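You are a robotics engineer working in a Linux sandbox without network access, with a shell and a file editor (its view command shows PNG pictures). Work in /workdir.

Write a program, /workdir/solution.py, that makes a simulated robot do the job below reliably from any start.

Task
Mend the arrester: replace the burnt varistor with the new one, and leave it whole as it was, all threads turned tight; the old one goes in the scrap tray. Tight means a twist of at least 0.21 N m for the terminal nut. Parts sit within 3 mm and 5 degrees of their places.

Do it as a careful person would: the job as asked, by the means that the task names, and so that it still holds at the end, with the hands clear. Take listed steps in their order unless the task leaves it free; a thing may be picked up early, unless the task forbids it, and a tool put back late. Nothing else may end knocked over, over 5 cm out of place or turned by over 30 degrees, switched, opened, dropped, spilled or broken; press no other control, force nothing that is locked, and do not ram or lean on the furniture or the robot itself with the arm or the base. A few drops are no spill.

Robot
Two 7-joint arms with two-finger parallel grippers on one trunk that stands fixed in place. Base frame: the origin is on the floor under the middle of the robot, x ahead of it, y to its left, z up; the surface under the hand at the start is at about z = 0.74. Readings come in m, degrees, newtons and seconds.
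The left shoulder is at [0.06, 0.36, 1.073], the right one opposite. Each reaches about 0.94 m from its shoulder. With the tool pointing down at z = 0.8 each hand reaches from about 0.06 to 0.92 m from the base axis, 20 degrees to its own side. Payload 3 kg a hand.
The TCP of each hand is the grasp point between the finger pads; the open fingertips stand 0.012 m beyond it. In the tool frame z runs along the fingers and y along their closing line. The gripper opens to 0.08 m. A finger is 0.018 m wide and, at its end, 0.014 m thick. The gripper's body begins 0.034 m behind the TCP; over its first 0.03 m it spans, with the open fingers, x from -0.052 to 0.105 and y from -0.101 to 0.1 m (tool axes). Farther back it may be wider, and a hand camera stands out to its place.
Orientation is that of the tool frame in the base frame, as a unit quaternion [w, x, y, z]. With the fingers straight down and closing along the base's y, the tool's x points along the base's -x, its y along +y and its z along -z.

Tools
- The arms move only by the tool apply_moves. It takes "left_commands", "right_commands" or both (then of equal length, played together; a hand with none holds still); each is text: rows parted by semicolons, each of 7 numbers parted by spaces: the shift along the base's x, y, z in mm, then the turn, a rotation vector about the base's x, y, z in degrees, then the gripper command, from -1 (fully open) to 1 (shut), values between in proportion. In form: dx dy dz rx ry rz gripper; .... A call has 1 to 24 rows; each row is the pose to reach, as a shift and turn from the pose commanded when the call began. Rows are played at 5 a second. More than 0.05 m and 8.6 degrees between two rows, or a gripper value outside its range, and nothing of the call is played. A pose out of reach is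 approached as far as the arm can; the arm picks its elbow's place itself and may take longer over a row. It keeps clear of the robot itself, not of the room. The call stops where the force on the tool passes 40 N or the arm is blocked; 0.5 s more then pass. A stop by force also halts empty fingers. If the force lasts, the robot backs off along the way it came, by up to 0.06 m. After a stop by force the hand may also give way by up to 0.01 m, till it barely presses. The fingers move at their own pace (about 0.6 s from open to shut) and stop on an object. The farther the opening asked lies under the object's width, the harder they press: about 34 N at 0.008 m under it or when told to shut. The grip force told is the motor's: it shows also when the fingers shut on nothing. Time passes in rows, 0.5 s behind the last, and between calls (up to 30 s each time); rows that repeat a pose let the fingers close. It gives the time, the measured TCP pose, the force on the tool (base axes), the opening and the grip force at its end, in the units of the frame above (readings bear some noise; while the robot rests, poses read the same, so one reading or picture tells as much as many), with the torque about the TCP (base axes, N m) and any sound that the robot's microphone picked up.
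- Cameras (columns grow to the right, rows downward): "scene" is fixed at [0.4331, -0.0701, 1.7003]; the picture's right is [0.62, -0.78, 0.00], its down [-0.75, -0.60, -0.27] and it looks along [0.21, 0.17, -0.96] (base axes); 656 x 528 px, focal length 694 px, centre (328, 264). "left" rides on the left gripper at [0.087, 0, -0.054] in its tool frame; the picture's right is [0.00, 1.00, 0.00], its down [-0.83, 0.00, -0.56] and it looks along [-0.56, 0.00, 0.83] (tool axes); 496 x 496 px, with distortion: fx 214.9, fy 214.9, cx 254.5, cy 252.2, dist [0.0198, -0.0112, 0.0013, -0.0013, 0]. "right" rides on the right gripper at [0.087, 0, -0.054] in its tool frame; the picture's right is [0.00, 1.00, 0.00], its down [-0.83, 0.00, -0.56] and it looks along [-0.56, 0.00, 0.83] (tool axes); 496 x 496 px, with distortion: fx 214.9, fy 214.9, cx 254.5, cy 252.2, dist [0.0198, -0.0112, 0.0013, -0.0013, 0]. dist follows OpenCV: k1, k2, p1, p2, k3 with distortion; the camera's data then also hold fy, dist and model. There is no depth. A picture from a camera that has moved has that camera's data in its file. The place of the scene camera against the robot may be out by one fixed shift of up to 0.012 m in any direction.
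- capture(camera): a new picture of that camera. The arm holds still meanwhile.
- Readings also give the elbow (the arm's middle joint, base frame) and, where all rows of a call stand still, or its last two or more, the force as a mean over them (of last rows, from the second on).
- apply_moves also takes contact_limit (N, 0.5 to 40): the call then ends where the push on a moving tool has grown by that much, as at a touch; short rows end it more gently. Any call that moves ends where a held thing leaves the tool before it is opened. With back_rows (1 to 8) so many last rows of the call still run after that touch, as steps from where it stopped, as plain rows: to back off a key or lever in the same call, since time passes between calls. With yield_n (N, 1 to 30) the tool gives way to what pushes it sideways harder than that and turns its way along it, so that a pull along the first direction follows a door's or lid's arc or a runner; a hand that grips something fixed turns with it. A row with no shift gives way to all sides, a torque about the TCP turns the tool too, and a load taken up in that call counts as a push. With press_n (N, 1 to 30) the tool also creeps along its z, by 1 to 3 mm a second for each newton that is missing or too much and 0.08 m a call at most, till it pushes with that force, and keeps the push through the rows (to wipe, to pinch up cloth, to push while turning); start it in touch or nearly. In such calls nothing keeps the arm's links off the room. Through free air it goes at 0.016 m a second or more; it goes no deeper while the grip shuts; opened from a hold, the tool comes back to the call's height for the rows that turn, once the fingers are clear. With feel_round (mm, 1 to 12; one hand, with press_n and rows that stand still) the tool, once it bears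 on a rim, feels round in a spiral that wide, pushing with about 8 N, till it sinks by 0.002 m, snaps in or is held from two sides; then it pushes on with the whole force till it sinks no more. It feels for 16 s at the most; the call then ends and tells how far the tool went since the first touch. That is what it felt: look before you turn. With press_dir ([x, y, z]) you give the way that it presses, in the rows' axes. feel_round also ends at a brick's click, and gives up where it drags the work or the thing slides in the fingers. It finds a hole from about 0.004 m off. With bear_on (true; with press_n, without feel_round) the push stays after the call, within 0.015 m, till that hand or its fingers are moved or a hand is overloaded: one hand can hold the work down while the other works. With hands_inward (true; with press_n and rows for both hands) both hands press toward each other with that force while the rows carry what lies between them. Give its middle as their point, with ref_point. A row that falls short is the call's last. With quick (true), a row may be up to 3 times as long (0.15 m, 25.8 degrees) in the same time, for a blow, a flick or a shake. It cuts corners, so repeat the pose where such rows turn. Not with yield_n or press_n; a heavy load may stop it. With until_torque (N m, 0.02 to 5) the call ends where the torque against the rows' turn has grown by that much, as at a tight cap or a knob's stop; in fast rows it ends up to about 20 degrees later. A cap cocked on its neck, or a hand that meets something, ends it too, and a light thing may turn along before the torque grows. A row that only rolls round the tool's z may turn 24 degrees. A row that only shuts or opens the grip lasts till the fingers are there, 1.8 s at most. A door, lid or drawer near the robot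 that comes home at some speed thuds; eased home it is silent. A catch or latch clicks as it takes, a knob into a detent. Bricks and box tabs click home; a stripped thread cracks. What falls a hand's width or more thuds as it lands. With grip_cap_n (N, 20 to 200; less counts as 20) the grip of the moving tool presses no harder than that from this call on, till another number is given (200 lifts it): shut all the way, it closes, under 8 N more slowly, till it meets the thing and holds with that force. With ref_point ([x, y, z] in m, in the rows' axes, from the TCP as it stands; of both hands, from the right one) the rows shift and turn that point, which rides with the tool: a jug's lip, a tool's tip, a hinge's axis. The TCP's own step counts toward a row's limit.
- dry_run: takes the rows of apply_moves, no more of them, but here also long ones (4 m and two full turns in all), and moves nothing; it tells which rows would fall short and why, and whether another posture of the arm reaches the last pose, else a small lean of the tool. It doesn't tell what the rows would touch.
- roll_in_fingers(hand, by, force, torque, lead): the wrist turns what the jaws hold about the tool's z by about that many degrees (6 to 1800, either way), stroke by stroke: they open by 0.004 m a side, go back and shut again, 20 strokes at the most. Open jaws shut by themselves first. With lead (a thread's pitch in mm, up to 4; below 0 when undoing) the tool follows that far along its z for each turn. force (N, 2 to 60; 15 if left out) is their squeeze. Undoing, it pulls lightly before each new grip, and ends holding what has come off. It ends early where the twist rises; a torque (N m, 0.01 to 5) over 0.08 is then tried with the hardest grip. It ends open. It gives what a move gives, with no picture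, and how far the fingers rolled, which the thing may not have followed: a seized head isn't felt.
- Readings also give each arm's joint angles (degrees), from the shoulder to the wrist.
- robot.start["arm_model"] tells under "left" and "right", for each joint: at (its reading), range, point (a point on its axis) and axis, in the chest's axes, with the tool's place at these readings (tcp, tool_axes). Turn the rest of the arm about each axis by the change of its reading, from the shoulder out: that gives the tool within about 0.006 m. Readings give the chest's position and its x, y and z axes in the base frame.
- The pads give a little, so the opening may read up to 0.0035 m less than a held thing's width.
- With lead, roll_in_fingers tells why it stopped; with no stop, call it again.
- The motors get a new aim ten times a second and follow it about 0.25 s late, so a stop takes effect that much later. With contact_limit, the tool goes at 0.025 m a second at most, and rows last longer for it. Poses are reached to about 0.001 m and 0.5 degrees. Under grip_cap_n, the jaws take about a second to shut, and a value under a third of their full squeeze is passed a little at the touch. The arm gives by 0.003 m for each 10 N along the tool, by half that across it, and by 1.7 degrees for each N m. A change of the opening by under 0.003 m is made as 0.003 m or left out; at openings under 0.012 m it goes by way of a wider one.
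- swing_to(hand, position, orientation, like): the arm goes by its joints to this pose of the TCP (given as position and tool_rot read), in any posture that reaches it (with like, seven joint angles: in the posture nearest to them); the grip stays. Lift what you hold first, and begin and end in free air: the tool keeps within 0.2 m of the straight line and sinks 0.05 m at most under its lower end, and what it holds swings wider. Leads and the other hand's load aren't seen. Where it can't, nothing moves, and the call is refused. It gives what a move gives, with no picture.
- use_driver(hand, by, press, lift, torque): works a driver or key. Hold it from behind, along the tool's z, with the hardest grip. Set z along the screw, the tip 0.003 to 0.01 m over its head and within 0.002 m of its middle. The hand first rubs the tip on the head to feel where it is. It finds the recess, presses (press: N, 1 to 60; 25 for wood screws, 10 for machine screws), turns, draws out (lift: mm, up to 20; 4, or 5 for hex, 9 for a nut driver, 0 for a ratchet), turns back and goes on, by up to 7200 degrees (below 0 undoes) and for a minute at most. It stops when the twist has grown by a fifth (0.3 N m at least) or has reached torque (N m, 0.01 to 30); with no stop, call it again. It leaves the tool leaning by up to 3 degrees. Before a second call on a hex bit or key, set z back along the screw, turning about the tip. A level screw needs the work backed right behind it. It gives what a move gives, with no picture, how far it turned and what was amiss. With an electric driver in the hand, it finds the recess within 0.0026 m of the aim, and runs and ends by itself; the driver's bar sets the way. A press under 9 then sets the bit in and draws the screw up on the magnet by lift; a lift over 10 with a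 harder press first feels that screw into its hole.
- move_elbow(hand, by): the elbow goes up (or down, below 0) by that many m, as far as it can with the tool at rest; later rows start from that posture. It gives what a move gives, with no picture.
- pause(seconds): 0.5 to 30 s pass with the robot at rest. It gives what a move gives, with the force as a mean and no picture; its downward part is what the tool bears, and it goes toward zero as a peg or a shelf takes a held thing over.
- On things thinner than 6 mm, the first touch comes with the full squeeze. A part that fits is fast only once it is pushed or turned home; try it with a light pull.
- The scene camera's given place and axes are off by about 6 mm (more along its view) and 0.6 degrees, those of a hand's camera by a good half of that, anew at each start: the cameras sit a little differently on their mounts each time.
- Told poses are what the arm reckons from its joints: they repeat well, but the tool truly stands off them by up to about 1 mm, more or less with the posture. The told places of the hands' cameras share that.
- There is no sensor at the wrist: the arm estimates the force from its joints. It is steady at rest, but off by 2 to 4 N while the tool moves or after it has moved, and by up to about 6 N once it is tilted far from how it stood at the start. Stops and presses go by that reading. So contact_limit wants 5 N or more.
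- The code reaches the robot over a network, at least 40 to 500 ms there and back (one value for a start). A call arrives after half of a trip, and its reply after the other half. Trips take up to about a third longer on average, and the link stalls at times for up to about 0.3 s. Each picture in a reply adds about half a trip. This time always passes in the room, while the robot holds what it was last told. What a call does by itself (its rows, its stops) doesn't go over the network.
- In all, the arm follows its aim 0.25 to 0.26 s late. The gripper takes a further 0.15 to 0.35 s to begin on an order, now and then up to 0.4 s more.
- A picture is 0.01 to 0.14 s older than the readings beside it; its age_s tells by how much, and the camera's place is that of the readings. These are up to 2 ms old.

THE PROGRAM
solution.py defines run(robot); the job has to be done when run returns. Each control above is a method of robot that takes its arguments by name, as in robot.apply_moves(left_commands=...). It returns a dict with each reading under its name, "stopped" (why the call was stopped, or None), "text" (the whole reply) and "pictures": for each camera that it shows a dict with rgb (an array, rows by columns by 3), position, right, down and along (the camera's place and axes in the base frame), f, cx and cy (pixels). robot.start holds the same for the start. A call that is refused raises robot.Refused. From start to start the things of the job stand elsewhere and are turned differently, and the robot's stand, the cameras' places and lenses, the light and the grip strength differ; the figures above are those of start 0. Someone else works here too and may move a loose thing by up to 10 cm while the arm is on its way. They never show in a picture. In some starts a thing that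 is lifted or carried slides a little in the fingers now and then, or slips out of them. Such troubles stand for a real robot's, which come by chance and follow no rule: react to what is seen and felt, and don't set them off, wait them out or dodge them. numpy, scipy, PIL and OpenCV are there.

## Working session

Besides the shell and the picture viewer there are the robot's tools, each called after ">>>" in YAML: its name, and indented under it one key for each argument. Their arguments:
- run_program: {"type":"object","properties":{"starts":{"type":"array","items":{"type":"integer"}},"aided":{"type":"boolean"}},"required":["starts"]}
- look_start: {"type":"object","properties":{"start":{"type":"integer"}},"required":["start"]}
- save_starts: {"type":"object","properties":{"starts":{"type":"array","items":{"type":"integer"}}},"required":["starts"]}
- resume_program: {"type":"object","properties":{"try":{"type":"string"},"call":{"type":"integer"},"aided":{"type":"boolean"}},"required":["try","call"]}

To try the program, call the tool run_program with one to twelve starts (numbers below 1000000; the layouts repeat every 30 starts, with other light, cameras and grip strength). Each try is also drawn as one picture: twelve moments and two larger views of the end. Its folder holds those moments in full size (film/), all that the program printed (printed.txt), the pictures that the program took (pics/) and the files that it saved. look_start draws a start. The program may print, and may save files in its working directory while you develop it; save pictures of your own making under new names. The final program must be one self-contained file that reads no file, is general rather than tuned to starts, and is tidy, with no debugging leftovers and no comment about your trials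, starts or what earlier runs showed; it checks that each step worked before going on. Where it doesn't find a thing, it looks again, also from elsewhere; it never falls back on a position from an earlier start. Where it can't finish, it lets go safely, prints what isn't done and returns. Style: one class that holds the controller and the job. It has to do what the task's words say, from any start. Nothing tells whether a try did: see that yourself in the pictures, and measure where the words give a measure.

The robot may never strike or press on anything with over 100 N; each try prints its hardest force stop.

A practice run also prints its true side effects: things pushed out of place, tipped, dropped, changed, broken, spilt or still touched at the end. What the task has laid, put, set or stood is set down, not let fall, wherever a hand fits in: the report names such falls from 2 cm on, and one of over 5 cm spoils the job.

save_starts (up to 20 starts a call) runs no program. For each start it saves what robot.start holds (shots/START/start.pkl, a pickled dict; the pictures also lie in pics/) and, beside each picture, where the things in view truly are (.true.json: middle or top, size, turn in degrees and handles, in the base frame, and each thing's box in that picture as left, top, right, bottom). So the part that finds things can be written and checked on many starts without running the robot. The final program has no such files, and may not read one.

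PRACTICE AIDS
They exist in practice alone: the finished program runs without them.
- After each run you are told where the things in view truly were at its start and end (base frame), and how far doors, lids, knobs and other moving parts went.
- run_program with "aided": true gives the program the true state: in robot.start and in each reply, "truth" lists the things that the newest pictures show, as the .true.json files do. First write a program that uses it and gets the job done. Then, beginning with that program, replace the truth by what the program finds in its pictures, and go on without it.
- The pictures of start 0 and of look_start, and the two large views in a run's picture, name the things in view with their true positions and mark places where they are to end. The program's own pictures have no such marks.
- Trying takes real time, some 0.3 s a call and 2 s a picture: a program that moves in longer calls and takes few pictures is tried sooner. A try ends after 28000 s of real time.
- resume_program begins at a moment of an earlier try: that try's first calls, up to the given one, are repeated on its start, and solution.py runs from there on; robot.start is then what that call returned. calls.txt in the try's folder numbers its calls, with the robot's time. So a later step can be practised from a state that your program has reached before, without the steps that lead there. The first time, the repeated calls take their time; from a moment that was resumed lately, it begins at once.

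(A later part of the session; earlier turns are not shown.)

View /workdir/v/a.png

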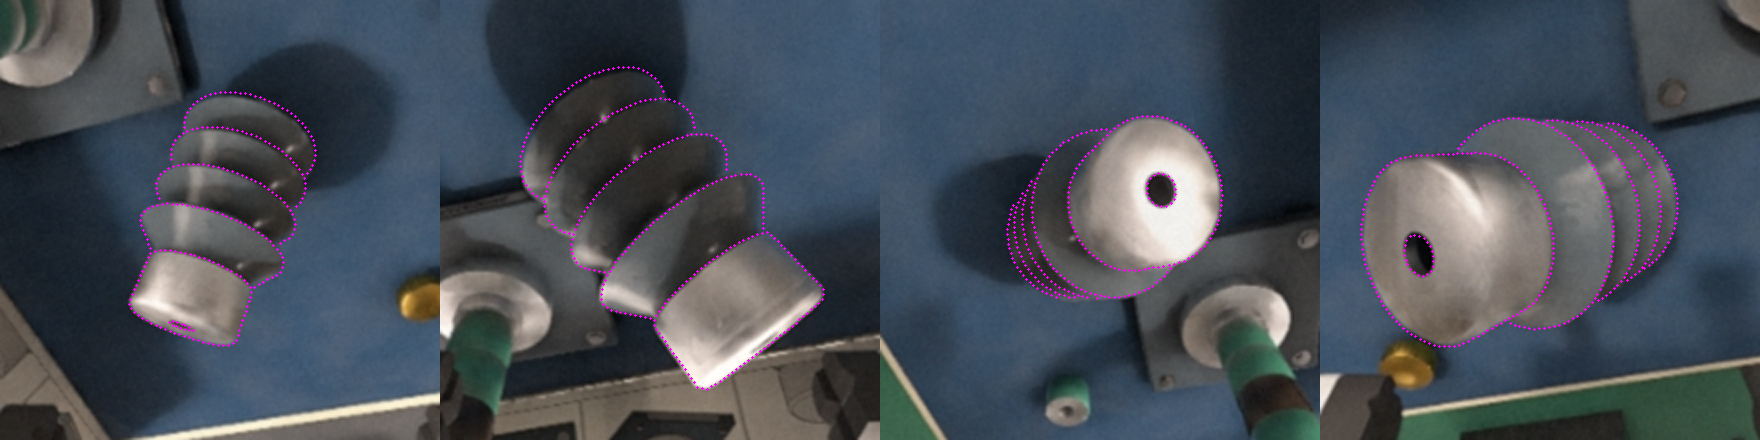

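```bash
cd /workdir && wc -l core.py && sed -n 1,460p core.py
```

```text
1304 core.py
"""Mends the surge arrester.

The nut, the housing and the varistors over the burnt one are parked on the mat, the burnt one goes
into the scrap tray, and the arrester is built up again with the new varistor. All places come from
the hand cameras: colours give the rough place, a fit of each part's outline the exact one.

A pose is [x, y, z, yaw, tilt, roll] in m and degrees; with all angles zero the fingers point down.
A LookupError means that a step has to be tried again, a RuntimeError that the job has to be given up.
"""
from contextlib import suppress
from functools import lru_cache
from types import SimpleNamespace

import cv2
import numpy as np
from scipy.ndimage import distance_transform_edt, map_coordinates
from scipy.optimize import least_squares
from scipy.spatial.distance import cdist
from scipy.spatial.transform import Rotation

TABLE, PLATE_TOP, TRAY_FLOOR, TRAY_RIM, ROD_TOP, ROOM_TOP = 0.74, 0.751, 0.743, 0.775, 0.8762, 1.02
HOUSING_SEAT, STACK_FOOT, NUT_SEAT = 0.764, 0.772, 0.867
LOWEST_GRIP, SHALLOW_HOLD = ROD_TOP - 0.0327, 0.0275
SHEDS, TRAY_HALF = 0.0075 + 0.019 * np.arange(4), (0.065, 0.05)
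PITCH, TIGHT, OPENING, NARROW_OPENING, WIDEST = 0.0015, 0.21, 0.019, 0.011, 0.08
UPRIGHT_REACH, TILTED_REACH = (0.315, 0.777), 0.86
WRIST_RANGE, TILTS = np.array([-185.0, 95.0]), (0.0, -20.0, 20.0, -35.0, 55.0)
HOME_JOINTS = [-15, -37, 0, 146, 0, 71, -15]

UP, LEVEL, DOWN = np.array([0.0, 0.0, 1.0]), np.eye(3), np.diag([-1.0, 1.0, -1.0])
RING = np.stack([np.cos(np.arange(48) * np.pi / 24), np.sin(np.arange(48) * np.pi / 24)], 1)
CORNERS = np.array([[1.0, 1.0], [-1.0, 1.0], [-1.0, -1.0], [1.0, -1.0]])
CELL = 0.0025
CELLS = np.dstack(np.meshgrid(np.arange(0.15, 1.05, CELL), np.arange(-0.5, 0.6, CELL), indexing='ij'))
MAT_HUE = np.array([-0.26, 0.25])


def turned(vector):
    return Rotation.from_rotvec(vector).as_matrix()


def ring(z, radius, at=(0.0, 0.0)):
    return np.c_[RING * radius + at, np.full(len(RING), z)]


def body(points, rims=()):
    """A convex piece of a model; rims are (points, side) of edges on its upper (1) or lower (-1) face."""
    return SimpleNamespace(points=points, rims=rims, low=points[:, 2].min(), high=points[:, 2].max())


def lathed(profile, rims=()):
    """A convex round piece from its (z, radius) profile and the (z, radius, side) of its rims."""
    return body(np.vstack([ring(z, r) for z, r in profile]), [(ring(z, r), side) for z, r, side in rims])


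def project(view, points):
    local = (np.asarray(points) - view.position) @ view.axes
    depth = np.maximum(local[..., 2], 1e-3)
    x, y = np.clip(local[..., 0] / depth, -1.9, 1.9), np.clip(local[..., 1] / depth, -1.9, 1.9)
    k1, k2, p1, p2, k3 = view.dist
    r = np.minimum(x * x + y * y, 3.0)
    gain = 1 + r * (k1 + r * (k2 + r * k3))
    return np.stack([x * gain + 2 * p1 * x * y + p2 * (r + 2 * x * x),
                     y * gain + p1 * (r + 2 * y * y) + 2 * p2 * x * y], -1) * view.focal + view.centre


def altered(thing, **changes):
    return SimpleNamespace(**{**vars(thing), **changes})


def corrected(view, change):
    """The view with its camera shifted and turned by six numbers in its own axes."""
    return altered(view, position=view.position + view.axes @ change[:3], axes=view.axes @ turned(change[3:]))


def fill(mask, pixels, grow=0):
    hull = np.round(cv2.convexHull(np.float32(pixels)) * 16).astype(np.int32)
    cv2.fillConvexPoly(mask, hull, 1, cv2.LINE_8, 4)
    if grow:
        cv2.polylines(mask, [hull], True, 1, 2 * grow, cv2.LINE_8, 4)
    return mask


def sampled(image, pixels):
    return map_coordinates(image, [pixels[..., 1], pixels[..., 0]], order=1, mode='nearest')


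def outline(view, model, origin, axes):
    """Points (model frame) along the visible edges of a model, with their normals in the picture."""
    eye = (view.position - origin) @ axes
    covered = view.hidden.copy()
    points, normals = [np.zeros((0, 3))], [np.zeros((0, 2))]
    for piece in sorted(model, key=lambda b: max(b.low - eye[2], eye[2] - b.high)):
        pixels = project(view, piece.points @ axes.T + origin)
        hull = cv2.convexHull(np.float32(pixels), returnPoints=False)[:, 0]
        loops = [piece.points[hull]] + [rim for rim, side in piece.rims if (eye[2] - rim[0, 2]) * side > 0.01]
        for loop in loops:
            loop = np.vstack([loop, loop[:1]])
            steps = np.diff(project(view, loop @ axes.T + origin), axis=0)
            lengths = np.linalg.norm(steps, axis=1) + 1e-9
            ends = np.r_[0, np.cumsum(lengths)]
            along = np.linspace(0, ends[-1], int(np.clip(ends[-1] / 2.5, 12, 160)), endpoint=False)
            k = np.minimum(np.searchsorted(ends, along, 'right') - 1, len(steps) - 1)
            spots = loop[k] + (loop[k + 1] - loop[k]) * ((along - ends[k]) / lengths[k])[:, None]
            at = project(view, spots @ axes.T + origin)
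            seen = (at > 3).all(1) & (at < np.array(covered.shape[::-1]) - 4).all(1)
            seen &= sampled(covered, at) == 0
            points.append(spots[seen])
            normals.append((steps[k][:, ::-1] * [1, -1] / lengths[k, None])[seen])
        fill(covered, pixels, 1)
    return np.vstack(points), np.vstack(normals)


def edges_near(view, pixels, normals, reach):
    """For each point the offset of the clearest edge along its normal, and that edge's strength."""
    offsets = np.arange(-reach - 1.5, reach + 1.6, 0.5)
    lines = pixels[:, None, None] + normals[:, None, None] * offsets[None, :, None, None] \
        + (normals[:, ::-1] * [1, -1])[:, None, None] * np.array([-1.0, 0.0, 1.0])[None, None, :, None]
    colour = np.stack([sampled(view.rgb[..., c], lines).mean(2) for c in range(3)], -1)
    slope = np.linalg.norm(colour[:, 4:] - colour[:, :-4], axis=2)
    slope /= np.sqrt(colour[:, 2:-2].mean(2) + 0.05)
    before, here, after = slope[:, :-2], slope[:, 1:-1], slope[:, 2:]
    offsets = offsets[3:-3]
    merit = np.sqrt(here) * ((here >= before) & (here > after)) * np.exp(-0.5 * (offsets / reach) ** 2)
    k, rows = merit.argmax(1), np.arange(len(pixels))
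    a, b, c = before[rows, k], here[rows, k], after[rows, k]
    return offsets[k] + 0.25 * (a - c) / np.minimum(a - 2 * b + c, -1e-6), b * (merit[rows, k] > 0)


def align(setting, spread, reaches=(5, 4, 3, 2, 2)):
    """Fits models to the edges in pictures.

    setting(numbers) lists (view, model, origin, axes); spread says how far each number may stray
    from zero. Returns the numbers and, for each point of the outline, whether it lies on an edge.
    """
    spread = np.asarray(spread, float)
    free = np.flatnonzero(spread)
    numbers = np.zeros(len(spread))
    for reach in reaches:
        found = []
        for view, model, origin, axes in setting(numbers):
            points, normals = outline(view, model, origin, axes)
            pixels = project(view, points @ axes.T + origin)
            offset, strength = edges_near(view, pixels, normals, reach)
            found.append((points, normals, (pixels * normals).sum(1) + np.clip(offset, -reach, reach), strength))
        strength = np.concatenate([f[3] for f in found])
        if len(strength) < 10:
            return numbers, np.zeros(1, bool)

        def misfit(trial):
            return np.concatenate([(project(view, points @ axes.T + origin) * normals).sum(1) - target
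                                   for (view, _, origin, axes), (points, normals, target, _)
                                   in zip(setting(trial), found)])

        error, slopes = misfit(numbers), []
        for i in free:
            slopes.append((misfit(numbers + np.eye(len(spread))[i] * 1e-5) - error) / 1e-5)
        slopes, step = np.stack(slopes, 1), np.zeros(len(free))
        clear = np.clip((strength - 0.04) / 0.1, 0, 1)
        for width in np.geomspace(reach, 0.3 * reach, 5):
            weight = clear / (1 + ((error + slopes @ step) / width) ** 2) ** 2
            step = np.linalg.solve(slopes.T * weight @ slopes + np.diag(spread[free] ** -2.0),
                                   -slopes.T * weight @ error - numbers[free] / spread[free] ** 2)
        numbers[free] += step
    return numbers, (np.abs(error + slopes @ step) < 0.9) & (strength > 0.07)


def hand_mask(view, position, axes, gap):
    """Where the hand's own fingers and body stand in its camera's picture."""
    mask = np.zeros(view.rgb.shape[:2], np.uint8)
    pad = [(0, .012), (.012, .012), (0, -.006), (.016, -.004)]
    shank = [(0, -.006), (.016, -.002), (.029, -.019), (.029, -.036), (.004, -.036)]
    for shape, half in (pad, .009), (shank, .011):
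        for side in -1, 1:
            corners = [(x, side * (gap / 2 + y), z) for y, z in shape for x in (-half, half)]
            fill(mask, project(view, np.array(corners) @ axes.T + position), 3)
    mask[int(project(view, axes @ [.02, 0, -.034] + position)[1]) - 8:] = 1
    return mask


def colour_keys(rgb):
    """Sorts the pixels by hue, with the mat as the reference for the colour cast."""
    level = np.log(cv2.GaussianBlur(rgb, (0, 0), 1.0) + 0.02)
    hue = level[..., ::2] - level[..., 1:2]
    mat = np.linalg.norm(hue - MAT_HUE, axis=2) < 0.15
    if mat.mean() > 0.03:
        hue += MAT_HUE - np.median(hue[mat], axis=0)
    red, blue = hue[..., 0], hue[..., 1]
    keys = {'mat': (blue > 0.13) & (blue - red > 0.3) & (blue + red > -0.2), 'red': (red > 0.5) & (blue > -0.35),
            'green': (red < -0.15) & (blue + red < -0.2), 'gold': (blue < -0.25) & (red > -0.1) & (red < 0.5)}
    keys['grey'] = ~np.any(list(keys.values()), axis=0)
    return keys


def masked(view, things):
    """The view with these convex things, each given by its points, marked as hiding what lies behind."""
    hidden = view.hidden.copy()
    for points in things:
        fill(hidden, project(view, points), 2)
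    return altered(view, hidden=hidden)


def news(view, earlier):
    """The view with its colours kept only where it differs from an earlier one from the same place."""
    now, then = (np.log(cv2.GaussianBlur(v.rgb, (0, 0), 1.0) + 0.05) for v in (view, earlier))
    now -= np.median(now - then, axis=(0, 1))
    differs = np.maximum(now - cv2.dilate(then, np.ones((5, 5))), cv2.erode(then, np.ones((5, 5))) - now).max(2) > 0.1
    return altered(view, keys={colour: key & differs for colour, key in view.keys.items()})


def from_above(views, colours, z):
    """Per cell of the level z: the share of the views that show one of these colours, and how many see it."""
    cells = np.dstack([CELLS, np.full(CELLS.shape[:2], z)])
    shown, seen = np.zeros((2, *CELLS.shape[:2]), np.float32)
    for view in views:
        pixels = np.float32(project(view, cells))
        clear = cv2.remap(1 - view.hidden, pixels, None, cv2.INTER_NEAREST)
        key = np.float32(np.any([view.keys[colour] for colour in colours], axis=0))
        shown += cv2.remap(key, pixels, None, cv2.INTER_LINEAR) * clear
        seen += clear
    return shown / np.maximum(seen, 1), seen


def around(plan, inner, outer):
    """The mean of a plan over a ring about each cell; unseen cells count little, and as zero."""
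    share, seen = plan
    steps = np.arange(-int(outer / CELL), int(outer / CELL) + 1) * CELL
    distance = np.hypot(*np.meshgrid(steps, steps))
    kernel, weight = np.float32((distance >= inner) & (distance <= outer)), np.float32(np.maximum(seen, 0.2))
    return cv2.filter2D(share * weight, -1, kernel) / cv2.filter2D(weight, -1, kernel)


def near(xy, radius):
    return np.linalg.norm(CELLS - xy[:2], axis=2) < radius


def depth_within(area):
    """For each cell how far it lies within an area; negative outside it."""
    return (distance_transform_edt(area) - distance_transform_edt(~area)) * CELL


def tool_axes(pose):
    return Rotation.from_euler('ZYX', pose[3:], degrees=True).as_matrix() @ DOWN


def upright(xy, z, yaw):
    return np.array([xy[0], xy[1], z, yaw, 0.0, 0.0])


def heading(vector):
    return np.degrees(np.arctan2(vector[1], vector[0]))


def rectangle(centre, yaw, half):
    return SimpleNamespace(centre=np.array(centre), axes=turned(UP * np.radians(yaw)), half=np.array(half))


def outside(shape, points):
    """How far points lie outside a level rectangle; negative within it."""
    return (np.abs((points[..., :2] - shape.centre) @ shape.axes[:2, :2]) - shape.half).max(-1)


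@lru_cache
def hand_points(gap):
    """Points on the fingers, the gripper's body, its camera and its flange (tool frame)."""
    slabs = [(-.009, .009, gap / 2, gap / 2 + .015, .012), (-.011, .011, gap / 2 + .012, gap / 2 + .029, -.012),
             (-.028, .028, .012, .101, -.034), (-.052, .094, 0, .024, -.045), (-.052, .105, 0, .024, -.06),
             (-.028, .028, .03, .101, -.09)]
    points = [(x, side * y, z) for x0, x1, y0, y1, z in slabs for side in (-1, 1)
              for x in np.linspace(x0, x1, 2 + int((x1 - x0) / .014))
              for y in np.linspace(y0, y1, 2 + int((y1 - y0) / .014))]
    return np.vstack([points] + [ring(z, .05)[::3] for z in (-.1, -.14, -.18, -.22, -.26)])


def shifted(model, z):
    return [body(piece.points + UP * z, [(rim + UP * z, side) for rim, side in piece.rims]) for piece in model]


def new_part(name, seat):
    """A part's shape, colours and grip, and where it is.

    seat is the height of its foot on the arrester, hold that of the grip over its foot, and tilt the
    hand's tilt for setting it down. While it is held, foot and axes are given in the tool's frame.
    """
    if name == 'nut':
        model = [lathed([(0, .011), (.0033, .011)], [(0, .011, -1), (0, .0055, -1)]),
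                 lathed([(.0033, .0156), (.0151, .0156), (.0163, .0125), (.018, .005)],
                        [(.0033, .0156, -1), (.0151, .0156, 1)])]
        kind = dict(radius=.0156, height=.018, width=.031, hold=.0138, colours=['gold'], mark='gold')
    elif name == 'housing':
        model = [lathed([(0, .0215), (.0075, .0215)])]
        model += [lathed([(z, .033), (z + .001, .033), (z + .014, .0215)]) for z in SHEDS]
        model += [lathed([(.08, .0235), (.1015, .0235), (.103, .022)], [(.103, .0051, 1)])]
        kind = dict(radius=.033, height=.103, width=.047, hold=.094, colours=['grey'], mark='grey')
    else:
        rims = [(z, radius, side) for z, side in ((0, -1), (.022, 1)) for radius in (.015, .0055)]
        model = [lathed([(0, .015), (.022, .015)], rims)]
        mark = 'grey' if 'burnt' in name else 'green'
        kind = dict(radius=.015, height=.022, width=.03, hold=.016, colours=['grey', mark], mark=mark)
    return SimpleNamespace(name=name, seat=seat, model=model, points=np.vstack([piece.points for piece in model]),
                           reversible='varistor' in name, scrap='burnt' in name, place='lost', foot=np.zeros(3),
                           axes=LEVEL, tilt=0.0, wrong_spots=[], **kind)


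def box(half, top, rims=()):
    """The model of a box on the table."""
    return [body(np.vstack([np.c_[CORNERS * half, np.full(4, z)] for z in (TABLE, top)]), rims)]


def middle(part):
    return part.foot + part.axes[:, 2] * part.height / 2


def surface(part):
    return part.points @ part.axes.T + part.foot


def attitudes(part):
    """The ways in which a part can rest on level ground: upright, on its side, leaning on a rim and upside down."""
    headings = np.radians(np.arange(0, 180 if part.reversible else 360, 20))
    leans = np.radians([90] if part.reversible else [90, 39])
    fallen = [turned(UP * angle) @ turned([0, lean, 0]) for lean in leans for angle in headings]
    return [LEVEL] + fallen + ([] if part.reversible else [DOWN])


def footing(part, axes, xy, ground):
    """Where the foot of a part is when the part rests on the ground with its middle over xy."""
    return np.r_[xy - axes[:2, 2] * part.height / 2, ground - (part.points @ axes[2]).min()]


def colour_fit(views, part, foot, axes):
    """How well the colours inside the outline of a part at this pose are the part's own, 0 to 1."""
    own, marks = [], []
    for view in views:
        inside = np.zeros_like(view.hidden)
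        for piece in part.model:
            fill(inside, project(view, piece.points @ axes.T + foot))
        inside = inside > view.hidden
        own.extend(np.any([view.keys[colour][inside] for colour in part.colours], axis=0))
        marks.extend(view.keys[part.mark][inside])
    return min(np.mean(own) / 0.6, np.mean(marks) / 0.08, 1.0) if len(own) > 30 else 0.0


def match(views, part, foot, axes, spread, reaches=(5, 4, 3, 2, 2), surroundings=()):
    """Fits a part's outline near a pose.

    spread says how far it may shift and turn and, with six more numbers, how far the camera may.
    The score is the share of the outline that is borne out, the merit also counts its length.
    """
    def placed(numbers):
        turn, half = turned(numbers[3:6]), axes[:, 2] * part.height / 2
        return foot + numbers[:3] + half - turn @ half, turn @ axes

    def setting(numbers):
        return [(corrected(view, numbers[6:]), [*part.model, *surroundings], *placed(numbers)) for view in views]

    numbers, hits = align(setting, np.r_[spread, np.zeros(12 - len(spread))], reaches)
    score = hits.mean() * colour_fit([corrected(view, numbers[6:]) for view in views], part, *placed(numbers))
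    foot, axes = placed(numbers)
    return SimpleNamespace(score=score, merit=(score - 0.45) * len(hits), foot=foot, axes=axes, camera=numbers[6:])


def tilts_and_turns(part, yaw):
    """The tilts at which a hand can take a part, each with no turn or one that brings it nearer to upright."""
    top = part.axes[:, 2]
    lean = np.degrees(np.arctan2(-top @ turned(UP * np.radians(yaw))[:, 0], top[2]))
    goals = [0, 180] if part.reversible else [0] if abs(lean) < 105 else [90, -90]
    errors = [(lean - goal + 180) % 360 - 180 for goal in goals]
    turns = [0.0] + [np.clip(error, -90, 90) for error in errors if 8 < abs(error) < 105 and not part.scrap]
    tilts = [tilt for tilt in TILTS if part.hold < 0.03 or abs(lean + tilt) < 100]
    return [(tilt, turn) for tilt in tilts for turn in turns if min(TILTS) <= tilt + turn <= max(TILTS)]


def grip_pose(part, yaw, tilt, turn):
    """Where the hand takes a loose part, so that the fingers clear the ground before and after turning it."""
    point, spin = part.foot + part.axes[:, 2] * part.hold, turned(UP * np.radians(yaw))
    later_up = spin @ turned([0, -np.radians(turn), 0]) @ UP
    for up, angle in [(UP, tilt), (later_up, tilt + turn)] * 3:
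        point = point + up * max((0.019 if angle else 0.0138) + (surface(part) @ up).min() - point @ up, 0)
    return np.r_[point, yaw, tilt, 0.0]


class Mender:
    def __init__(self, robot):
        self.robot, self.state = robot, robot.start
        self.arms = [self.new_arm('left', 1), self.new_arm('right', -1)]
        self.main = self.arms[0]
        self.nut, self.housing = new_part('nut', NUT_SEAT), new_part('housing', HOUSING_SEAT)
        self.spare = new_part('new varistor', None)
        self.parts = [self.nut, self.housing, self.spare]
        self.axis = self.plate = self.tray = self.first_survey = self.first_views = self.balked = None
        self.mat = self.room = np.full(CELLS.shape[:2], -1.0)
        self.blocked_spots, self.tried_grips = [], []
        self.undone = ['open the arrester', 'scrap the burnt varistor', 'fit the new varistor',
                       'close the arrester', 'tighten the nut']

    def new_arm(self, side, sign):
        arm = SimpleNamespace(side=side, sign=sign, shoulder=np.array([0.06, 0.36 * sign, 1.073]),
                              home=upright([0.4, 0.45 * sign], 1.12, 0.0), grip=-1.0, held=None, span=0.0,
                              calibrated=False)
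        arm.aim = self.measured(arm, 0.0)
        picture, axes = self.state['pictures'][side], tool_axes(arm.aim)
        told = Rotation.from_matrix(np.transpose([picture['right'], picture['down'], picture['along']]))
        arm.mount = SimpleNamespace(position=(picture['position'] - arm.aim[:3]) @ axes,
                                    axes=axes.T @ told.as_matrix())
        return arm

    # Moving

    def measured(self, arm, near_yaw):
        w, x, y, z = self.state[arm.side + '_tool_rot']
        angles = (Rotation.from_quat([x, y, z, w]) * Rotation.from_matrix(DOWN)).as_euler('ZYX', degrees=True)
        angles[0] += 360 * round((near_yaw - angles[0]) / 360)
        return np.r_[self.state[arm.side + '_position'], angles]

    def height(self, arm):
        return self.state[arm.side + '_position'][2]

    def gap(self, arm):
        return self.state[arm.side + '_finger_gap']

    def commands(self, arm, rows):
        return {arm.side + '_commands': ';'.join(' '.join(f'{n:.2f}' for n in [*row, arm.grip]) for row in rows)}

    def rows_to(self, arm, poses):
        """The rows for these poses; a turn of more than half a circle keeps its direction."""
        turns = Rotation.from_matrix([tool_axes(pose) @ tool_axes(arm.aim).T for pose in poses]).as_rotvec(degrees=True)
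        wrapped = turns[:, 2] * (poses[:, 3] - arm.aim[3]) < -90 * 90
        turns[wrapped] *= 1 - 360 / np.linalg.norm(turns[wrapped], axis=1, keepdims=True)
        return np.c_[(poses[:, :3] - arm.aim[:3]) * 1000, turns]

    def play(self, arm, rows, goal, **options):
        """Plays rows that lead to a pose and keeps track of the commanded pose; False if they were stopped."""
        self.state = self.robot.apply_moves(**self.commands(arm, rows), **options)
        stopped = self.state['stopped'] or ''
        reached, way = self.measured(arm, (arm.aim[3] + goal[3]) / 2), goal - arm.aim
        if "row's line" in stopped and way.any():
            weighted = way * np.repeat([1.0, 1e-6], 3)
            arm.aim = arm.aim + way * ((reached - arm.aim) @ weighted) / (way @ weighted)
        else:
            arm.aim = reached if stopped or 'press_n' in options else goal
        part = arm.held
        if part and ('left the tool' in stopped or self.gap(arm) < arm.span - 0.006):
            self.let_go(arm, 'lost')
            raise LookupError(f'the {part.name} slipped out of the fingers')
        return not stopped

    def move(self, arm, goal, step=0.035, **options):
        """Goes straight to a pose; False if the hand was stopped on the way."""
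        way = goal - arm.aim
        count = int(max(np.linalg.norm(way[:3]) / step, np.abs(way[3:]).sum() / 7.5)) + 1
        poses = np.linspace(arm.aim, goal, count + 1)[1:]
        return all(self.play(arm, self.rows_to(arm, leg), leg[-1], **options)
                   for leg in np.array_split(poses, (count + 21) // 22))

    def glide(self, arm, goal, step=0.035):
        """A move through free air, which has to arrive."""
        if np.abs((goal - arm.aim) * np.repeat([1000, 1], 3)).max() < 0.4:
            return
        arrived = self.move(arm, goal, step)
```

```bash
cd /workdir && sed -n 460,900p core.py
```

```text
        arrived = self.move(arm, goal, step)
        miss = self.measured(arm, goal[3]) - goal
        if not arrived or np.abs(miss * np.repeat([1000, 2], 3)).max() > 6:
            arm.aim, self.balked = goal + miss, arm
            raise LookupError(f'the {arm.side} hand did not get where it was sent')
        arm.aim = goal + 0.3 * miss

    def feel_to(self, arm, z, slack=0.002):
        """Goes down to a height; False if something holds the hand up more than slack over it."""
        for _ in range(4):
            before = arm.aim[2]
            self.move(arm, np.r_[arm.aim[:2], z, arm.aim[3:]], 0.002 if before < z + 0.03 else 0.003, contact_limit=7)
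            if arm.aim[2] < z + slack or arm.aim[2] > before - 0.0015:
                break
        return arm.aim[2] < z + slack

    def rise(self, arm, z):
        if z > arm.aim[2]:
            self.glide(arm, np.r_[arm.aim[:2], z, arm.aim[3:]], 0.015)

    def spin(self, arm, by, lead=0.0, step=20, **options):
        """Rolls the wrist about the upright, rising by lead for each turn."""
        way = np.array([0, 0, lead * by / 360, by, 0, 0])
        shares = np.linspace(0, 1, int(np.ceil(abs(by) / step - 0.01)) + 1 if abs(by) > step else 2)[1:]
        return self.play(arm, np.outer(shares, [0, 0, way[2] * 1000, 0, 0, by]), arm.aim + way, **options)

    def set_gap(self, arm, gap):
        grip = max(1 - 2 * gap / WIDEST, -1.0)
        if grip != arm.grip:
            arm.grip = grip
            self.play(arm, np.zeros((1, 6)), arm.aim)

    # Planning

    def stretch(self, arm, pose):
        """By how much a pose is too far from the shoulder or too near to it; negative within reach."""
        along = tool_axes(pose)[:, 2]
        flange = pose[:3] - 0.207 * along - arm.shoulder
        distance = np.hypot(flange @ along, np.linalg.norm(np.cross(flange, along)) - 0.088)
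        return max(distance - 0.7, 0.22 - distance)

    def reaches(self, arm, xy, z=TABLE):
        return max(self.stretch(arm, upright(xy, height, 0)) for height in (z, ROD_TOP)) < 0

    def upright_near(self, arm, pose):
        """The upright pose at the same place, or at the nearest one that is at a fit distance from the shoulder."""
        out = pose[:2] - arm.shoulder[:2]
        distance = np.linalg.norm(out)
        return upright(arm.shoulder[:2] + out * np.clip(distance, *UPRIGHT_REACH) / distance, *pose[2:4])

    def yaw_range(self, arm, xy):
        x, y = xy[:2] - arm.shoulder[:2]
        return np.sort(np.degrees(np.arctan2(y, x)) + arm.sign * WRIST_RANGE)

    def yaws(self, arm, xy):
        """The yaws that the wrist allows at a place, in steps from the present one."""
        low, high = self.yaw_range(arm, xy)
        return np.arange(low + (arm.aim[3] - low) % 10, high, 10)

    def wrist(self, arm, pose):
        """Where the middle of the wrist is, give or take the posture that the arm picks."""
        along, inward = tool_axes(pose)[:, 2], np.r_[arm.shoulder[:2] - pose[:2], 0]
        inward -= along * (inward @ along)
        return pose[:3] - 0.207 * along + 0.088 * inward / np.linalg.norm(inward)

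    def flip_risk(self, arm, pose):
        """From 0 to 2: how much a tilted hand points beyond the forearm's line, so that the wrist turns over."""
        if pose[4] == 0:
            return 0.0
        reach = self.wrist(arm, pose) - arm.shoulder
        span = np.linalg.norm(reach)
        dip = np.arcsin(-reach[2] / span) + np.arccos(min((span ** 2 + 0.048) / (0.786 * span), 1)) + 0.21
        along = tool_axes(pose)[:, 2] @ turned(UP * np.radians(heading(reach))) @ turned([0, dip, 0])
        return np.clip((heading([-along[2], abs(along[1])]) - 100) / 40, 0, 2)

    def posts(self, without=None):
        """What stands on the mat, as upright cylinders: x, y, radius, top."""
        things = []
        if self.axis is not None:
            stack_top = self.spare.seat or NUT_SEAT
            things += [(*self.axis, 0.031, STACK_FOOT), (*self.axis, 0.016, stack_top), (*self.axis, 0.006, ROD_TOP)]
            things += [(*self.axis + self.plate.axes[:2, :2] @ at, 0.006, PLATE_TOP + 0.004) for at in CORNERS * 0.044]
        for part in self.parts:
            if part is not without and part.place not in ('hand', 'lost'):
                points, centre = surface(part), middle(part)[:2]
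                radius, top = np.linalg.norm(points[:, :2] - centre, axis=1).max(), points[:, 2].max()
                if part is self.housing and part.axes[2, 2] > 0.99:
                    things += [(*centre, radius, top - 0.032), (*centre, part.width / 2, top)]
                else:
                    things.append((*centre, radius, top))
        return np.reshape(things, (-1, 4))

    def clearances(self, arm, poses, gaps, without=None):
        """For each pose the room between the hand with its load and each obstacle, the table first."""
        load, posts, result = [surface(arm.held)[::3]] if arm.held and not without else [], self.posts(without), []
        for pose, gap in zip(poses, np.broadcast_to(gaps, len(poses))):
            hand = np.vstack([hand_points(min(gap, WIDEST)), *load]) @ tool_axes(pose).T + pose[:3]
            points = np.vstack([hand, ring(-0.05, 0.05)[::6] + self.wrist(arm, pose)])
            z, room = points[:, 2], sampled(self.room, ((points[:, :2] - CELLS[0, 0]) / CELL)[:, ::-1])
            apart = [z - TABLE, np.maximum(room + 0.45 * (z - TABLE), z - ROOM_TOP)]
            apart += list(np.maximum(cdist(posts[:, :2], points[:, :2]) - posts[:, 2:3], z - posts[:, 3:]))
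            if self.plate:
                apart.append(np.maximum(outside(self.plate, points), z - PLATE_TOP))
            if self.tray:
                apart.append(np.maximum(np.abs(outside(self.tray, points) + 0.0025) - 0.0025, z - TRAY_RIM))
            result.append(np.min(apart, axis=1))
        return np.array(result)

    def feasible(self, arm, pose):
        """Whether the arm gets to a pose from where it is, with its wrist well over the table."""
        if self.stretch(arm, pose) > 0 or self.wrist(arm, pose)[2] < TABLE + 0.1:
            return False
        if pose[4] == 0:
            return True
        tilted = pose + [0, 0, 0.06, 0, 0, 0]
        over = self.upright_near(arm, tilted)
        path = np.vstack([np.linspace(arm.aim, over, 14)[1:-1], np.linspace(over, tilted, 8), pose])
        return 'fall short' not in self.robot.dry_run(**self.commands(arm, self.rows_to(arm, path)))['text']

    def wound_up(self, arm):
        """Whether the arm has left its usual posture, as it may with a tilted hand, and is apt to jam."""
        joints = self.state[arm.side + '_joint angles']
        return np.abs(joints[:5:2]).max() > 90 or joints[3] < 30 or joints[5] < 0

    def roomiest(self, arm, part, plans, drawbacks, gaps):
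        """Which plan, a list of poses at a part, leaves the most room; a drawback of 1 weighs as much as a graze."""
        poses = np.vstack(plans)
        room = np.maximum(self.clearances(arm, poses, gaps, part)[:, 1:], -0.3)
        costs = (np.exp(-room / 0.005) + 0.1 * np.exp(-room / 0.02)).sum(1) + [self.flip_risk(arm, p) for p in poses]
        costs = np.add.reduceat(costs, np.cumsum([0] + [len(plan) for plan in plans[:-1]]))
        for k in np.argsort(costs + drawbacks + [1e-4 * abs(plan[0][3] - arm.aim[3]) for plan in plans]):
            if all(self.feasible(arm, pose) for pose in plans[k]):
                return k
        self.balked = arm
        raise LookupError(f'the {arm.side} arm has no posture for this')

    def yaws_across(self, arm, xy, direction):
        """The yaws at which the fingers close across a direction."""
        low, high = self.yaw_range(arm, xy)
        return np.arange(low + (direction - low) % 180, high, 180)

    def grips(self, arm, part):
        """The ways to take a loose part, each as a pose, a turn toward upright, the width held and a drawback."""
        top, xy, lying = part.axes[:, 2], middle(part)[:2], abs(part.axes[2, 2]) < 0.3
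        yaws = self.yaws(arm, xy) if abs(top[2]) > 0.9 else self.yaws_across(arm, xy, heading(top))
        ways = [(grip_pose(part, yaw, tilt, turn), turn, part.width, 0.7 * (turn == 0) + 0.3 * (tilt != 0))
                for yaw in yaws for tilt, turn in tilts_and_turns(part, yaw)]
        if part.reversible and top[2] > 0.99:
            ways += [(upright(xy, part.foot[2] + SHALLOW_HOLD, yaw), 0.0, part.width, 0.85) for yaw in yaws]
        if lying and part is self.housing:
            ways += [(np.r_[part.foot + top * z + UP * 0.005, yaw, 0, 0], 0.0, 2 * part.radius, 0.8 + 9 * abs(z - 0.05))
                     for yaw in yaws for z in SHEDS]
        elif lying:
            centred = altered(part, hold=part.height / 2)
            ways += [(grip_pose(centred, yaw, tilt, 0.0), 0.0, part.height, 0.75 + 0.3 * (tilt != 0))
                     for yaw in self.yaws_across(arm, xy, heading(top) + 90) for tilt in TILTS]
        if not ways:
            raise RuntimeError(f'the fingers cannot take the {part.name} as it lies')
        return map(np.array, zip(*ways))

    def best_grip(self, arm, part, opening):
        """The pose for taking a loose part, the width held, and the tilt for setting it down, which may right it."""
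        poses, turns, widths, drawbacks = self.grips(arm, part)
        drawbacks += 0.02 * (poses[:, 4] > 50)
        if part is self.housing:
            low, high = self.yaw_range(self.main, self.axis)
            drawbacks += 0.05 * ((poses[:, 3] - heading(part.axes[:, 0]) - low) % 360 > high - low)
        for tried in self.tried_grips:
            drawbacks += 5 * np.exp(-np.sum(((poses - tried) / np.repeat([0.008, 15], 3)) ** 2, axis=1))
        k = self.roomiest(arm, part, poses[:, None], drawbacks, widths + opening)
        if turns[k] == 0 and part.axes[2, 2] < 0.99:
            self.blocked_spots.append(middle(part)[:2])
        return poses[k], widths[k], poses[k, 4] + turns[k]

    def resting_pose(self, arm, spots):
        """The pose that puts the held part down on one of the spots, with room for righting it if it needs that."""
        part, plans = arm.held, []
        for xy in spots:
            for yaw in self.yaws(arm, xy)[::2 if len(spots) > 1 else 1]:
                axes = tool_axes([0, 0, 0, yaw, part.tilt, 0])
                z = self.ground(xy) - (surface(part) @ axes[2]).min()
                pose = np.r_[xy - axes[:2] @ middle(part), z, yaw, part.tilt, 0]
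                laid = altered(part, foot=pose[:3] + axes @ part.foot, axes=axes @ part.axes)
                lengthwise = yaw if abs(laid.axes[2, 2]) > 0.9 else heading(laid.axes[:, 2])
                grips = [[grip_pose(laid, later, tilt, turn)] for later in self.yaws_across(arm, xy, lengthwise)
                         for tilt, turn in tilts_and_turns(laid, later) if turn]
                plans += [[pose] + grip for grip in grips or [[]]]
        return plans[self.roomiest(arm, part, plans, 0.0, arm.span + OPENING)][0]

    def clear_height(self, arm, poses):
        """The least height, no lower than the lowest of the poses, at which all of them leave room."""
        poses, margin = np.array(poses), 0.018 if arm.held else 0.011
        poses[:, 2] = poses[:, 2].min()
        while self.clearances(arm, poses, self.gap(arm)).min() < margin and poses[0, 2] < ROOM_TOP + 0.04:
            poses[:, 2] += 0.005
        return poses[0, 2]

    def travel(self, arm, goal):
        """Goes to a pose after the other arm has made way."""
        for other in self.arms:
            if other is not arm:
                self.rest(other)
        self.cross(arm, goal)

    def unwind(self, arm):
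        """Raises an empty hand whose arm is wound up, and swings it home into the usual posture."""
        if self.wound_up(arm) and not arm.held:
            self.move(arm, np.r_[arm.aim[:2], arm.home[2], arm.aim[3:]])
            with suppress(self.robot.Refused):
                self.state = self.robot.swing_to(hand=arm.side, position=arm.home[:3].tolist(),
                                                 orientation=[0, 0, 1, 0], like=HOME_JOINTS)
                arm.aim = arm.home
            arm.aim = self.measured(arm, arm.aim[3])

    def cross(self, arm, goal):
        """Goes up as far as needed, across with the hand upright, and down to a pose."""
        self.unwind(arm)
        if abs(arm.aim[4]) > 2:
            self.rise(arm, self.clear_height(arm, np.linspace(arm.aim, self.upright_near(arm, arm.aim), 20)))
            self.glide(arm, self.upright_near(arm, arm.aim))
            self.unwind(arm)
        corners = [arm.aim, self.upright_near(arm, goal), goal]
        height = self.clear_height(arm, np.vstack([np.linspace(*leg, 20) for leg in zip(corners, corners[1:])]))
        self.rise(arm, height)
        if np.linalg.norm(goal[:2] - arm.aim[:2]) < 0.01 and abs(goal[3] - arm.aim[3]) > 30 and not arm.held:
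            self.spin(arm, goal[3] - arm.aim[3])
        for corner in corners[1:3 if goal[4] else 2]:
            self.glide(arm, np.r_[corner[:2], max(height, goal[2]), corner[3:]])
        self.glide(arm, goal, 0.02)

    def rest(self, arm):
        if np.linalg.norm(arm.aim[:3] - arm.home[:3]) > 0.02:
            self.cross(arm, arm.home)

    def hover(self, arm, pose, z):
        """Travels to over a pose, as low as there is room and no lower than z."""
        pose = np.r_[pose[:2], z, pose[3:]]
        pose[2] = self.clear_height(arm, [pose])
        self.travel(arm, pose)

    def free_spots(self, part, arms):
        """Places on the mat that these arms reach: a near one for an upright part, else a choice of them."""
        spots, depth = CELLS[::4, ::4].reshape(-1, 2), self.mat[::4, ::4].ravel()
        distance, plain = np.linalg.norm(spots - self.axis, axis=1), part.tilt == 0 and part.axes[2, 2] < -0.99
        margins = [distance - 0.135, depth - (0.09 if plain else 0.06), outside(self.tray, spots) - 0.05 - part.radius]
        for arm in arms:
            out = np.linalg.norm(spots - arm.shoulder[:2], axis=1)
            margins += [out - 0.35, (0.65 if part is self.housing else 0.75) - out]
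        margins += [0.5 * (np.linalg.norm(spots - spot, axis=1) - 0.08) for spot in self.blocked_spots]
        for other in self.parts:
            if other is not part and other.place in ('table', 'astray'):
                needed = 0.15 if 'housing' in (part.name, other.name) else 0.08
                margins.append(np.linalg.norm(spots - middle(other)[:2], axis=1) - needed)
        lack = -np.minimum(margins, 0).sum(0)
        if plain:
            return [spots[np.argmin(10 * lack + distance - 0.3 * np.minimum(depth, 0.2))]]
        spots = spots[lack < lack.min() + 0.005]
        return spots[::len(spots) // 60 + 1]

    def tray_spot(self, arm):
        """Where an arm sets a part down in the tray: the middle, or a little nearer if that is too far."""
        inward = (arm.shoulder[:2] - self.tray.centre) / np.linalg.norm(arm.shoulder[:2] - self.tray.centre)
        beyond = self.stretch(arm, upright(self.tray.centre, TABLE, 0))
        return self.tray.centre + inward * np.clip(beyond + 0.005, 0, 0.016)

    def tray_arms(self):
        return [arm for arm in self.arms if self.reaches(arm, self.tray_spot(arm))]

    def ground(self, xy):
        """The height of what a part stands on at this place."""
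        return PLATE_TOP if outside(self.plate, xy) < 0 else TRAY_FLOOR if outside(self.tray, xy) < 0 else TABLE

    def nearest_arms(self, xy):
        """The arms that reach a place upright, or else tilted; one that has just failed to get there is left out."""
        arms = [arm for arm in self.arms if np.linalg.norm(xy[:2] - arm.shoulder[:2]) < TILTED_REACH]
        arms = sorted([arm for arm in arms if arm is not self.balked] or arms, key=lambda arm: arm is not self.main)
        return [arm for arm in arms if self.reaches(arm, xy)] or arms

    # Seeing

    def look(self, arm):
        picture = self.robot.capture(camera=arm.side)['pictures'][arm.side]
        pose = self.measured(arm, arm.aim[3])
        axes = tool_axes(pose)
        view = SimpleNamespace(rgb=np.float32(picture['rgb']) / 255, dist=picture.get('dist', np.zeros(5)),
                               focal=np.array([picture['f'], picture.get('fy', picture['f'])]),
                               centre=np.array([picture['cx'], picture['cy']]) - 0.5,
                               position=pose[:3] + axes @ arm.mount.position, axes=axes @ arm.mount.axes)
        view.hidden, view.keys = hand_mask(view, pose[:3], axes, self.gap(arm)), colour_keys(view.rgb)
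        return masked(view, [surface(arm.held) @ axes.T + pose[:3]] if arm.held else [])

    def survey(self, attempt):
        """Three pictures of the whole mat from high up; each attempt takes them from other places."""
        arm, views = self.arms[0], []
        self.set_gap(arm, WIDEST)
        for x, y, yaw in (0.55, 0.3, -45), (0.48, 0.08, 0), (0.55, -0.12, 40):
            shift = [0, -0.1, 0.07][attempt % 3]
            self.travel(arm, upright([x + shift, y], 1.06, yaw + 200 * shift))
            views.append(self.look(arm))
        return views

    def map_mat(self, views):
        """Maps the mat, and the room for the hands: the board and the neighbours lie outside both."""
        share, seen = from_above(views, ['mat', 'red'], TABLE)
        mat = cv2.morphologyEx(np.uint8(share * seen > 0.7), cv2.MORPH_OPEN, np.ones((3, 3)))
        count, labels, stats, _ = cv2.connectedComponentsWithStats(mat)
        if count > 1:
            mat = np.pad(labels == 1 + stats[1:, cv2.CC_STAT_AREA].argmax(), 40)
            mat = (depth_within(depth_within(mat) > -0.065) >= 0.065)[40:-40, 40:-40]
            before = (np.cumsum(mat, axis=0) == 0) & (CELLS[..., 0] < CELLS[mat][:, 0].min() + 0.08)
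            self.mat, self.room = depth_within(mat), depth_within(mat | before)

    def without_others(self, view, part, only_nearer=True):
        """The view with the other known things masked, or those of them that may stand in front of the part."""
        posts = self.posts(part)
        apart = np.linalg.norm(np.vstack([middle(part)[:2], posts[:, :2]]) - view.position[:2], axis=1)
        posts = posts[apart[1:] < apart[0] - 0.012] if only_nearer else posts
        return masked(view, [np.vstack([ring(TABLE, r, (x, y)), ring(top, r, (x, y))]) for x, y, r, top in posts])

    def sighting(self, views, part, area, colours=None):
        """Where in an area of the plan the colours of a part best show: x and y, and a score from 0 to 1."""
        z = NUT_SEAT + 0.01 if self.axis is None else TABLE + min(part.radius, part.height / 2)
        views, size = [self.without_others(view, part, False) for view in views], np.hypot(part.radius, part.height / 2)
        share, seen = from_above(views, colours or part.colours, z)
        filled = around((share ** 2, seen), 0, 0.9 * part.radius) * area
        score = filled - around((share ** 2, seen), size + 0.006, size + 0.016)
        score *= np.minimum(around(from_above(views, [part.mark], z), 0, size) / 0.05, 1)
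        if part.mark == 'grey':
            score[outside(self.plate, CELLS) < 0] *= 0.6
        for spot in part.wrong_spots:
            score[near(spot, 0.03)] *= 0.7
        filled *= near(CELLS.reshape(-1, 2)[score.argmax()], 0.8 * size)
        return CELLS[filled > filled.max() - 0.08].mean(0), float(score.max())

    def sight_tray(self, views):
        """Finds the tray's corners; False if the views do not show it whole."""
        share, _ = from_above(views, ['red'], (TRAY_FLOOR + TRAY_RIM) / 2)
        count, labels, stats, _ = cv2.connectedComponentsWithStats(np.uint8((share > 0.5) & (self.mat > -0.03)))
        if count < 2:
            return False
        cells = CELLS[labels == 1 + stats[1:, cv2.CC_STAT_AREA].argmax()]
        centre, sides, angle = cv2.minAreaRect(np.float32(cells))
        if not (0.09 < min(sides) < 0.14 and 0.12 < max(sides) < 0.175):
            return False
        self.tray = rectangle(centre, angle + 90 * (sides[0] < sides[1]), TRAY_HALF)
        self.fit_tray(views)
        return True

    def fit_tray(self, views):
        """Fits the tray's outline, either way round, near where it was last seen; False if it does not show there."""
        shape = SimpleNamespace(model=box(TRAY_HALF, TRAY_RIM), height=0.0, colours=['red'], mark='red')
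        foot, spread = np.r_[self.tray.centre, 0], [0.01, 0.01, 0, 0, 0, 0.1] + [0.003] * 3 + [0.005] * 3
        fit = max((match(views, shape, foot, self.tray.axes @ turn, spread, (12, 9, 6, 4, 3, 2))
                   for turn in (LEVEL, turned(UP * np.pi / 2))), key=lambda fit: fit.score)
        if fit.score > 0.65:
            self.tray = rectangle(fit.foot[:2], heading(fit.axes[:, 0]), TRAY_HALF)
        share, seen = from_above(views, ['red'], TRAY_RIM)
        return np.mean(share[(seen > 0) & (outside(self.tray, CELLS) < -0.008)]) > 0.7

    def circle(self, arm, part):
        """Four pictures of a part from all sides."""
        views, centre = [], middle(part)
        self.set_gap(arm, WIDEST)
        for yaw, lift in zip(self.yaw_range(arm, centre)[1] - [10, 100, 190, 280], (0.076, 0.026, 0.076, 0.026)):
            self.hover(arm, self.upright_near(arm, upright(centre, 0, yaw)), surface(part)[:, 2].max() + lift)
            views.append(self.look(arm))
        return views

    def camera_shift(self, views, part):
        """Roughly how far the camera sits off its told place, from where the part shows in each view."""
        centre = middle(part)
        area = near(centre, 0.035)
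        pixels = [project(view, np.r_[self.sighting([view], part, area)[0], centre[2]]) for view in views]

        def misfit(numbers):
            return np.concatenate([numbers[:3] / 0.005, numbers[3:] / 0.02] + [
                project(corrected(view, np.r_[numbers[:3], 0, 0, 0]), centre + [*numbers[3:], 0]) - pixel
                for view, pixel in zip(views, pixels)])

        return np.r_[least_squares(misfit, np.zeros(5), loss='soft_l1', f_scale=2).x[:3], 0, 0, 0]

    def examine(self, arm, part, guesses, surroundings=()):
        """Finds from all sides where a part is and which of the guessed axes it has.

        The first time for an arm, the same pictures also tell how its camera sits on the hand.
        """
        views, shift, spread = self.circle(arm, part), np.zeros(6), [0.003] * 3 + [0.1] * 3
        if not arm.calibrated:
            shift, spread = self.camera_shift(views, part), [0.003, 0.003, 0, 0, 0, 0.1] + [0.004] * 3 + [0.008] * 3
        views = [corrected(view, shift) for view in views]
        spots = [self.sighting(views, part, near(middle(part), 0.045), colours)[0] for colours in (None, [part.mark])]
        views, fits = [self.without_others(view, part) for view in views], []
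        for xy in *spots, middle(part)[:2]:
            ground = part.seat if surroundings else self.ground(xy)
            fits += [match(views, part, footing(part, axes, xy, ground), axes, spread, (8, 7, 6, 5, 4, 3, 2, 2),
                           surroundings) for axes in guesses]
            fit = max(fits, key=lambda fit: fit.merit)
            if fit.score > 0.55:
                break
        if fit.score < (0.43 if arm.calibrated else 0.5):
            self.miss(part, 'was not where it seemed to be')
        arm.mount, arm.calibrated = corrected(corrected(arm.mount, shift), fit.camera), True
        part.foot, part.axes, part.wrong_spots = fit.foot, fit.axes, []

    def locate(self, part):
        """Finds out how a part lies that has fallen or been turned over."""
        arms = self.nearest_arms(middle(part))
        if not arms:
            raise RuntimeError(f'the {part.name} is out of reach')
        self.examine(arms[0], part, attitudes(part))
        if part.reversible and part.axes[2, 2] < 0:
            part.foot, part.axes = part.foot + part.axes[:, 2] * part.height, part.axes @ DOWN
        xy, part.place = middle(part)[:2], 'astray'
        if part.axes[2, 2] > 0.99 and abs(part.foot[2] - self.ground(xy)) < 0.004:
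            part.foot, part.axes = np.r_[xy, self.ground(xy)], LEVEL
            part.place = 'table' if self.ground(xy) == TABLE else 'astray'

    def measure(self, views, part):
        """Fits the place of a parked part, which may have been moved; False if it is not seen."""
        spot, score = self.sighting(views[-1:], part, near(middle(part), 0.12))
        guesses = [np.zeros(2)] + ([spot - middle(part)[:2]] if score > 0.3 else [])
        views, fits = [self.without_others(view, part) for view in views], []
        for shift in np.vstack([[0, 0], RING[::8] * 0.005, RING[4::8] * 0.011]):
            fits += [match(views, part, part.foot + [*guess + shift, 0], part.axes, [0.004] * 2) for guess in guesses]
            best = max(fits, key=lambda fit: fit.score)
            if best.score > 0.7:
                break
        if best.score > 0.5:
            part.foot = best.foot
        return best.score > 0.5

    def height_on_rod(self, part):
        """Looks how far over its seat a part sits on the rod; None if it is not seen there."""
        self.hover(self.main, upright(self.axis, 0, self.main.aim[3]), max(part.seat + part.height, ROD_TOP) + 0.025)
        view = self.look(self.main)
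        best = max((match([view], part, np.r_[self.axis, z], LEVEL, [0.0003, 0.0003, 0.003])
                    for z in np.arange(part.seat, ROD_TOP + 0.004, 0.004)[:16]), key=lambda fit: fit.score)
        return best.foot[2] - part.seat if best.score > 0.42 else None

    def felt_on_rod(self, part):
        """Closes the fingers a little where a varistor has its seat; True if they meet it there."""
```

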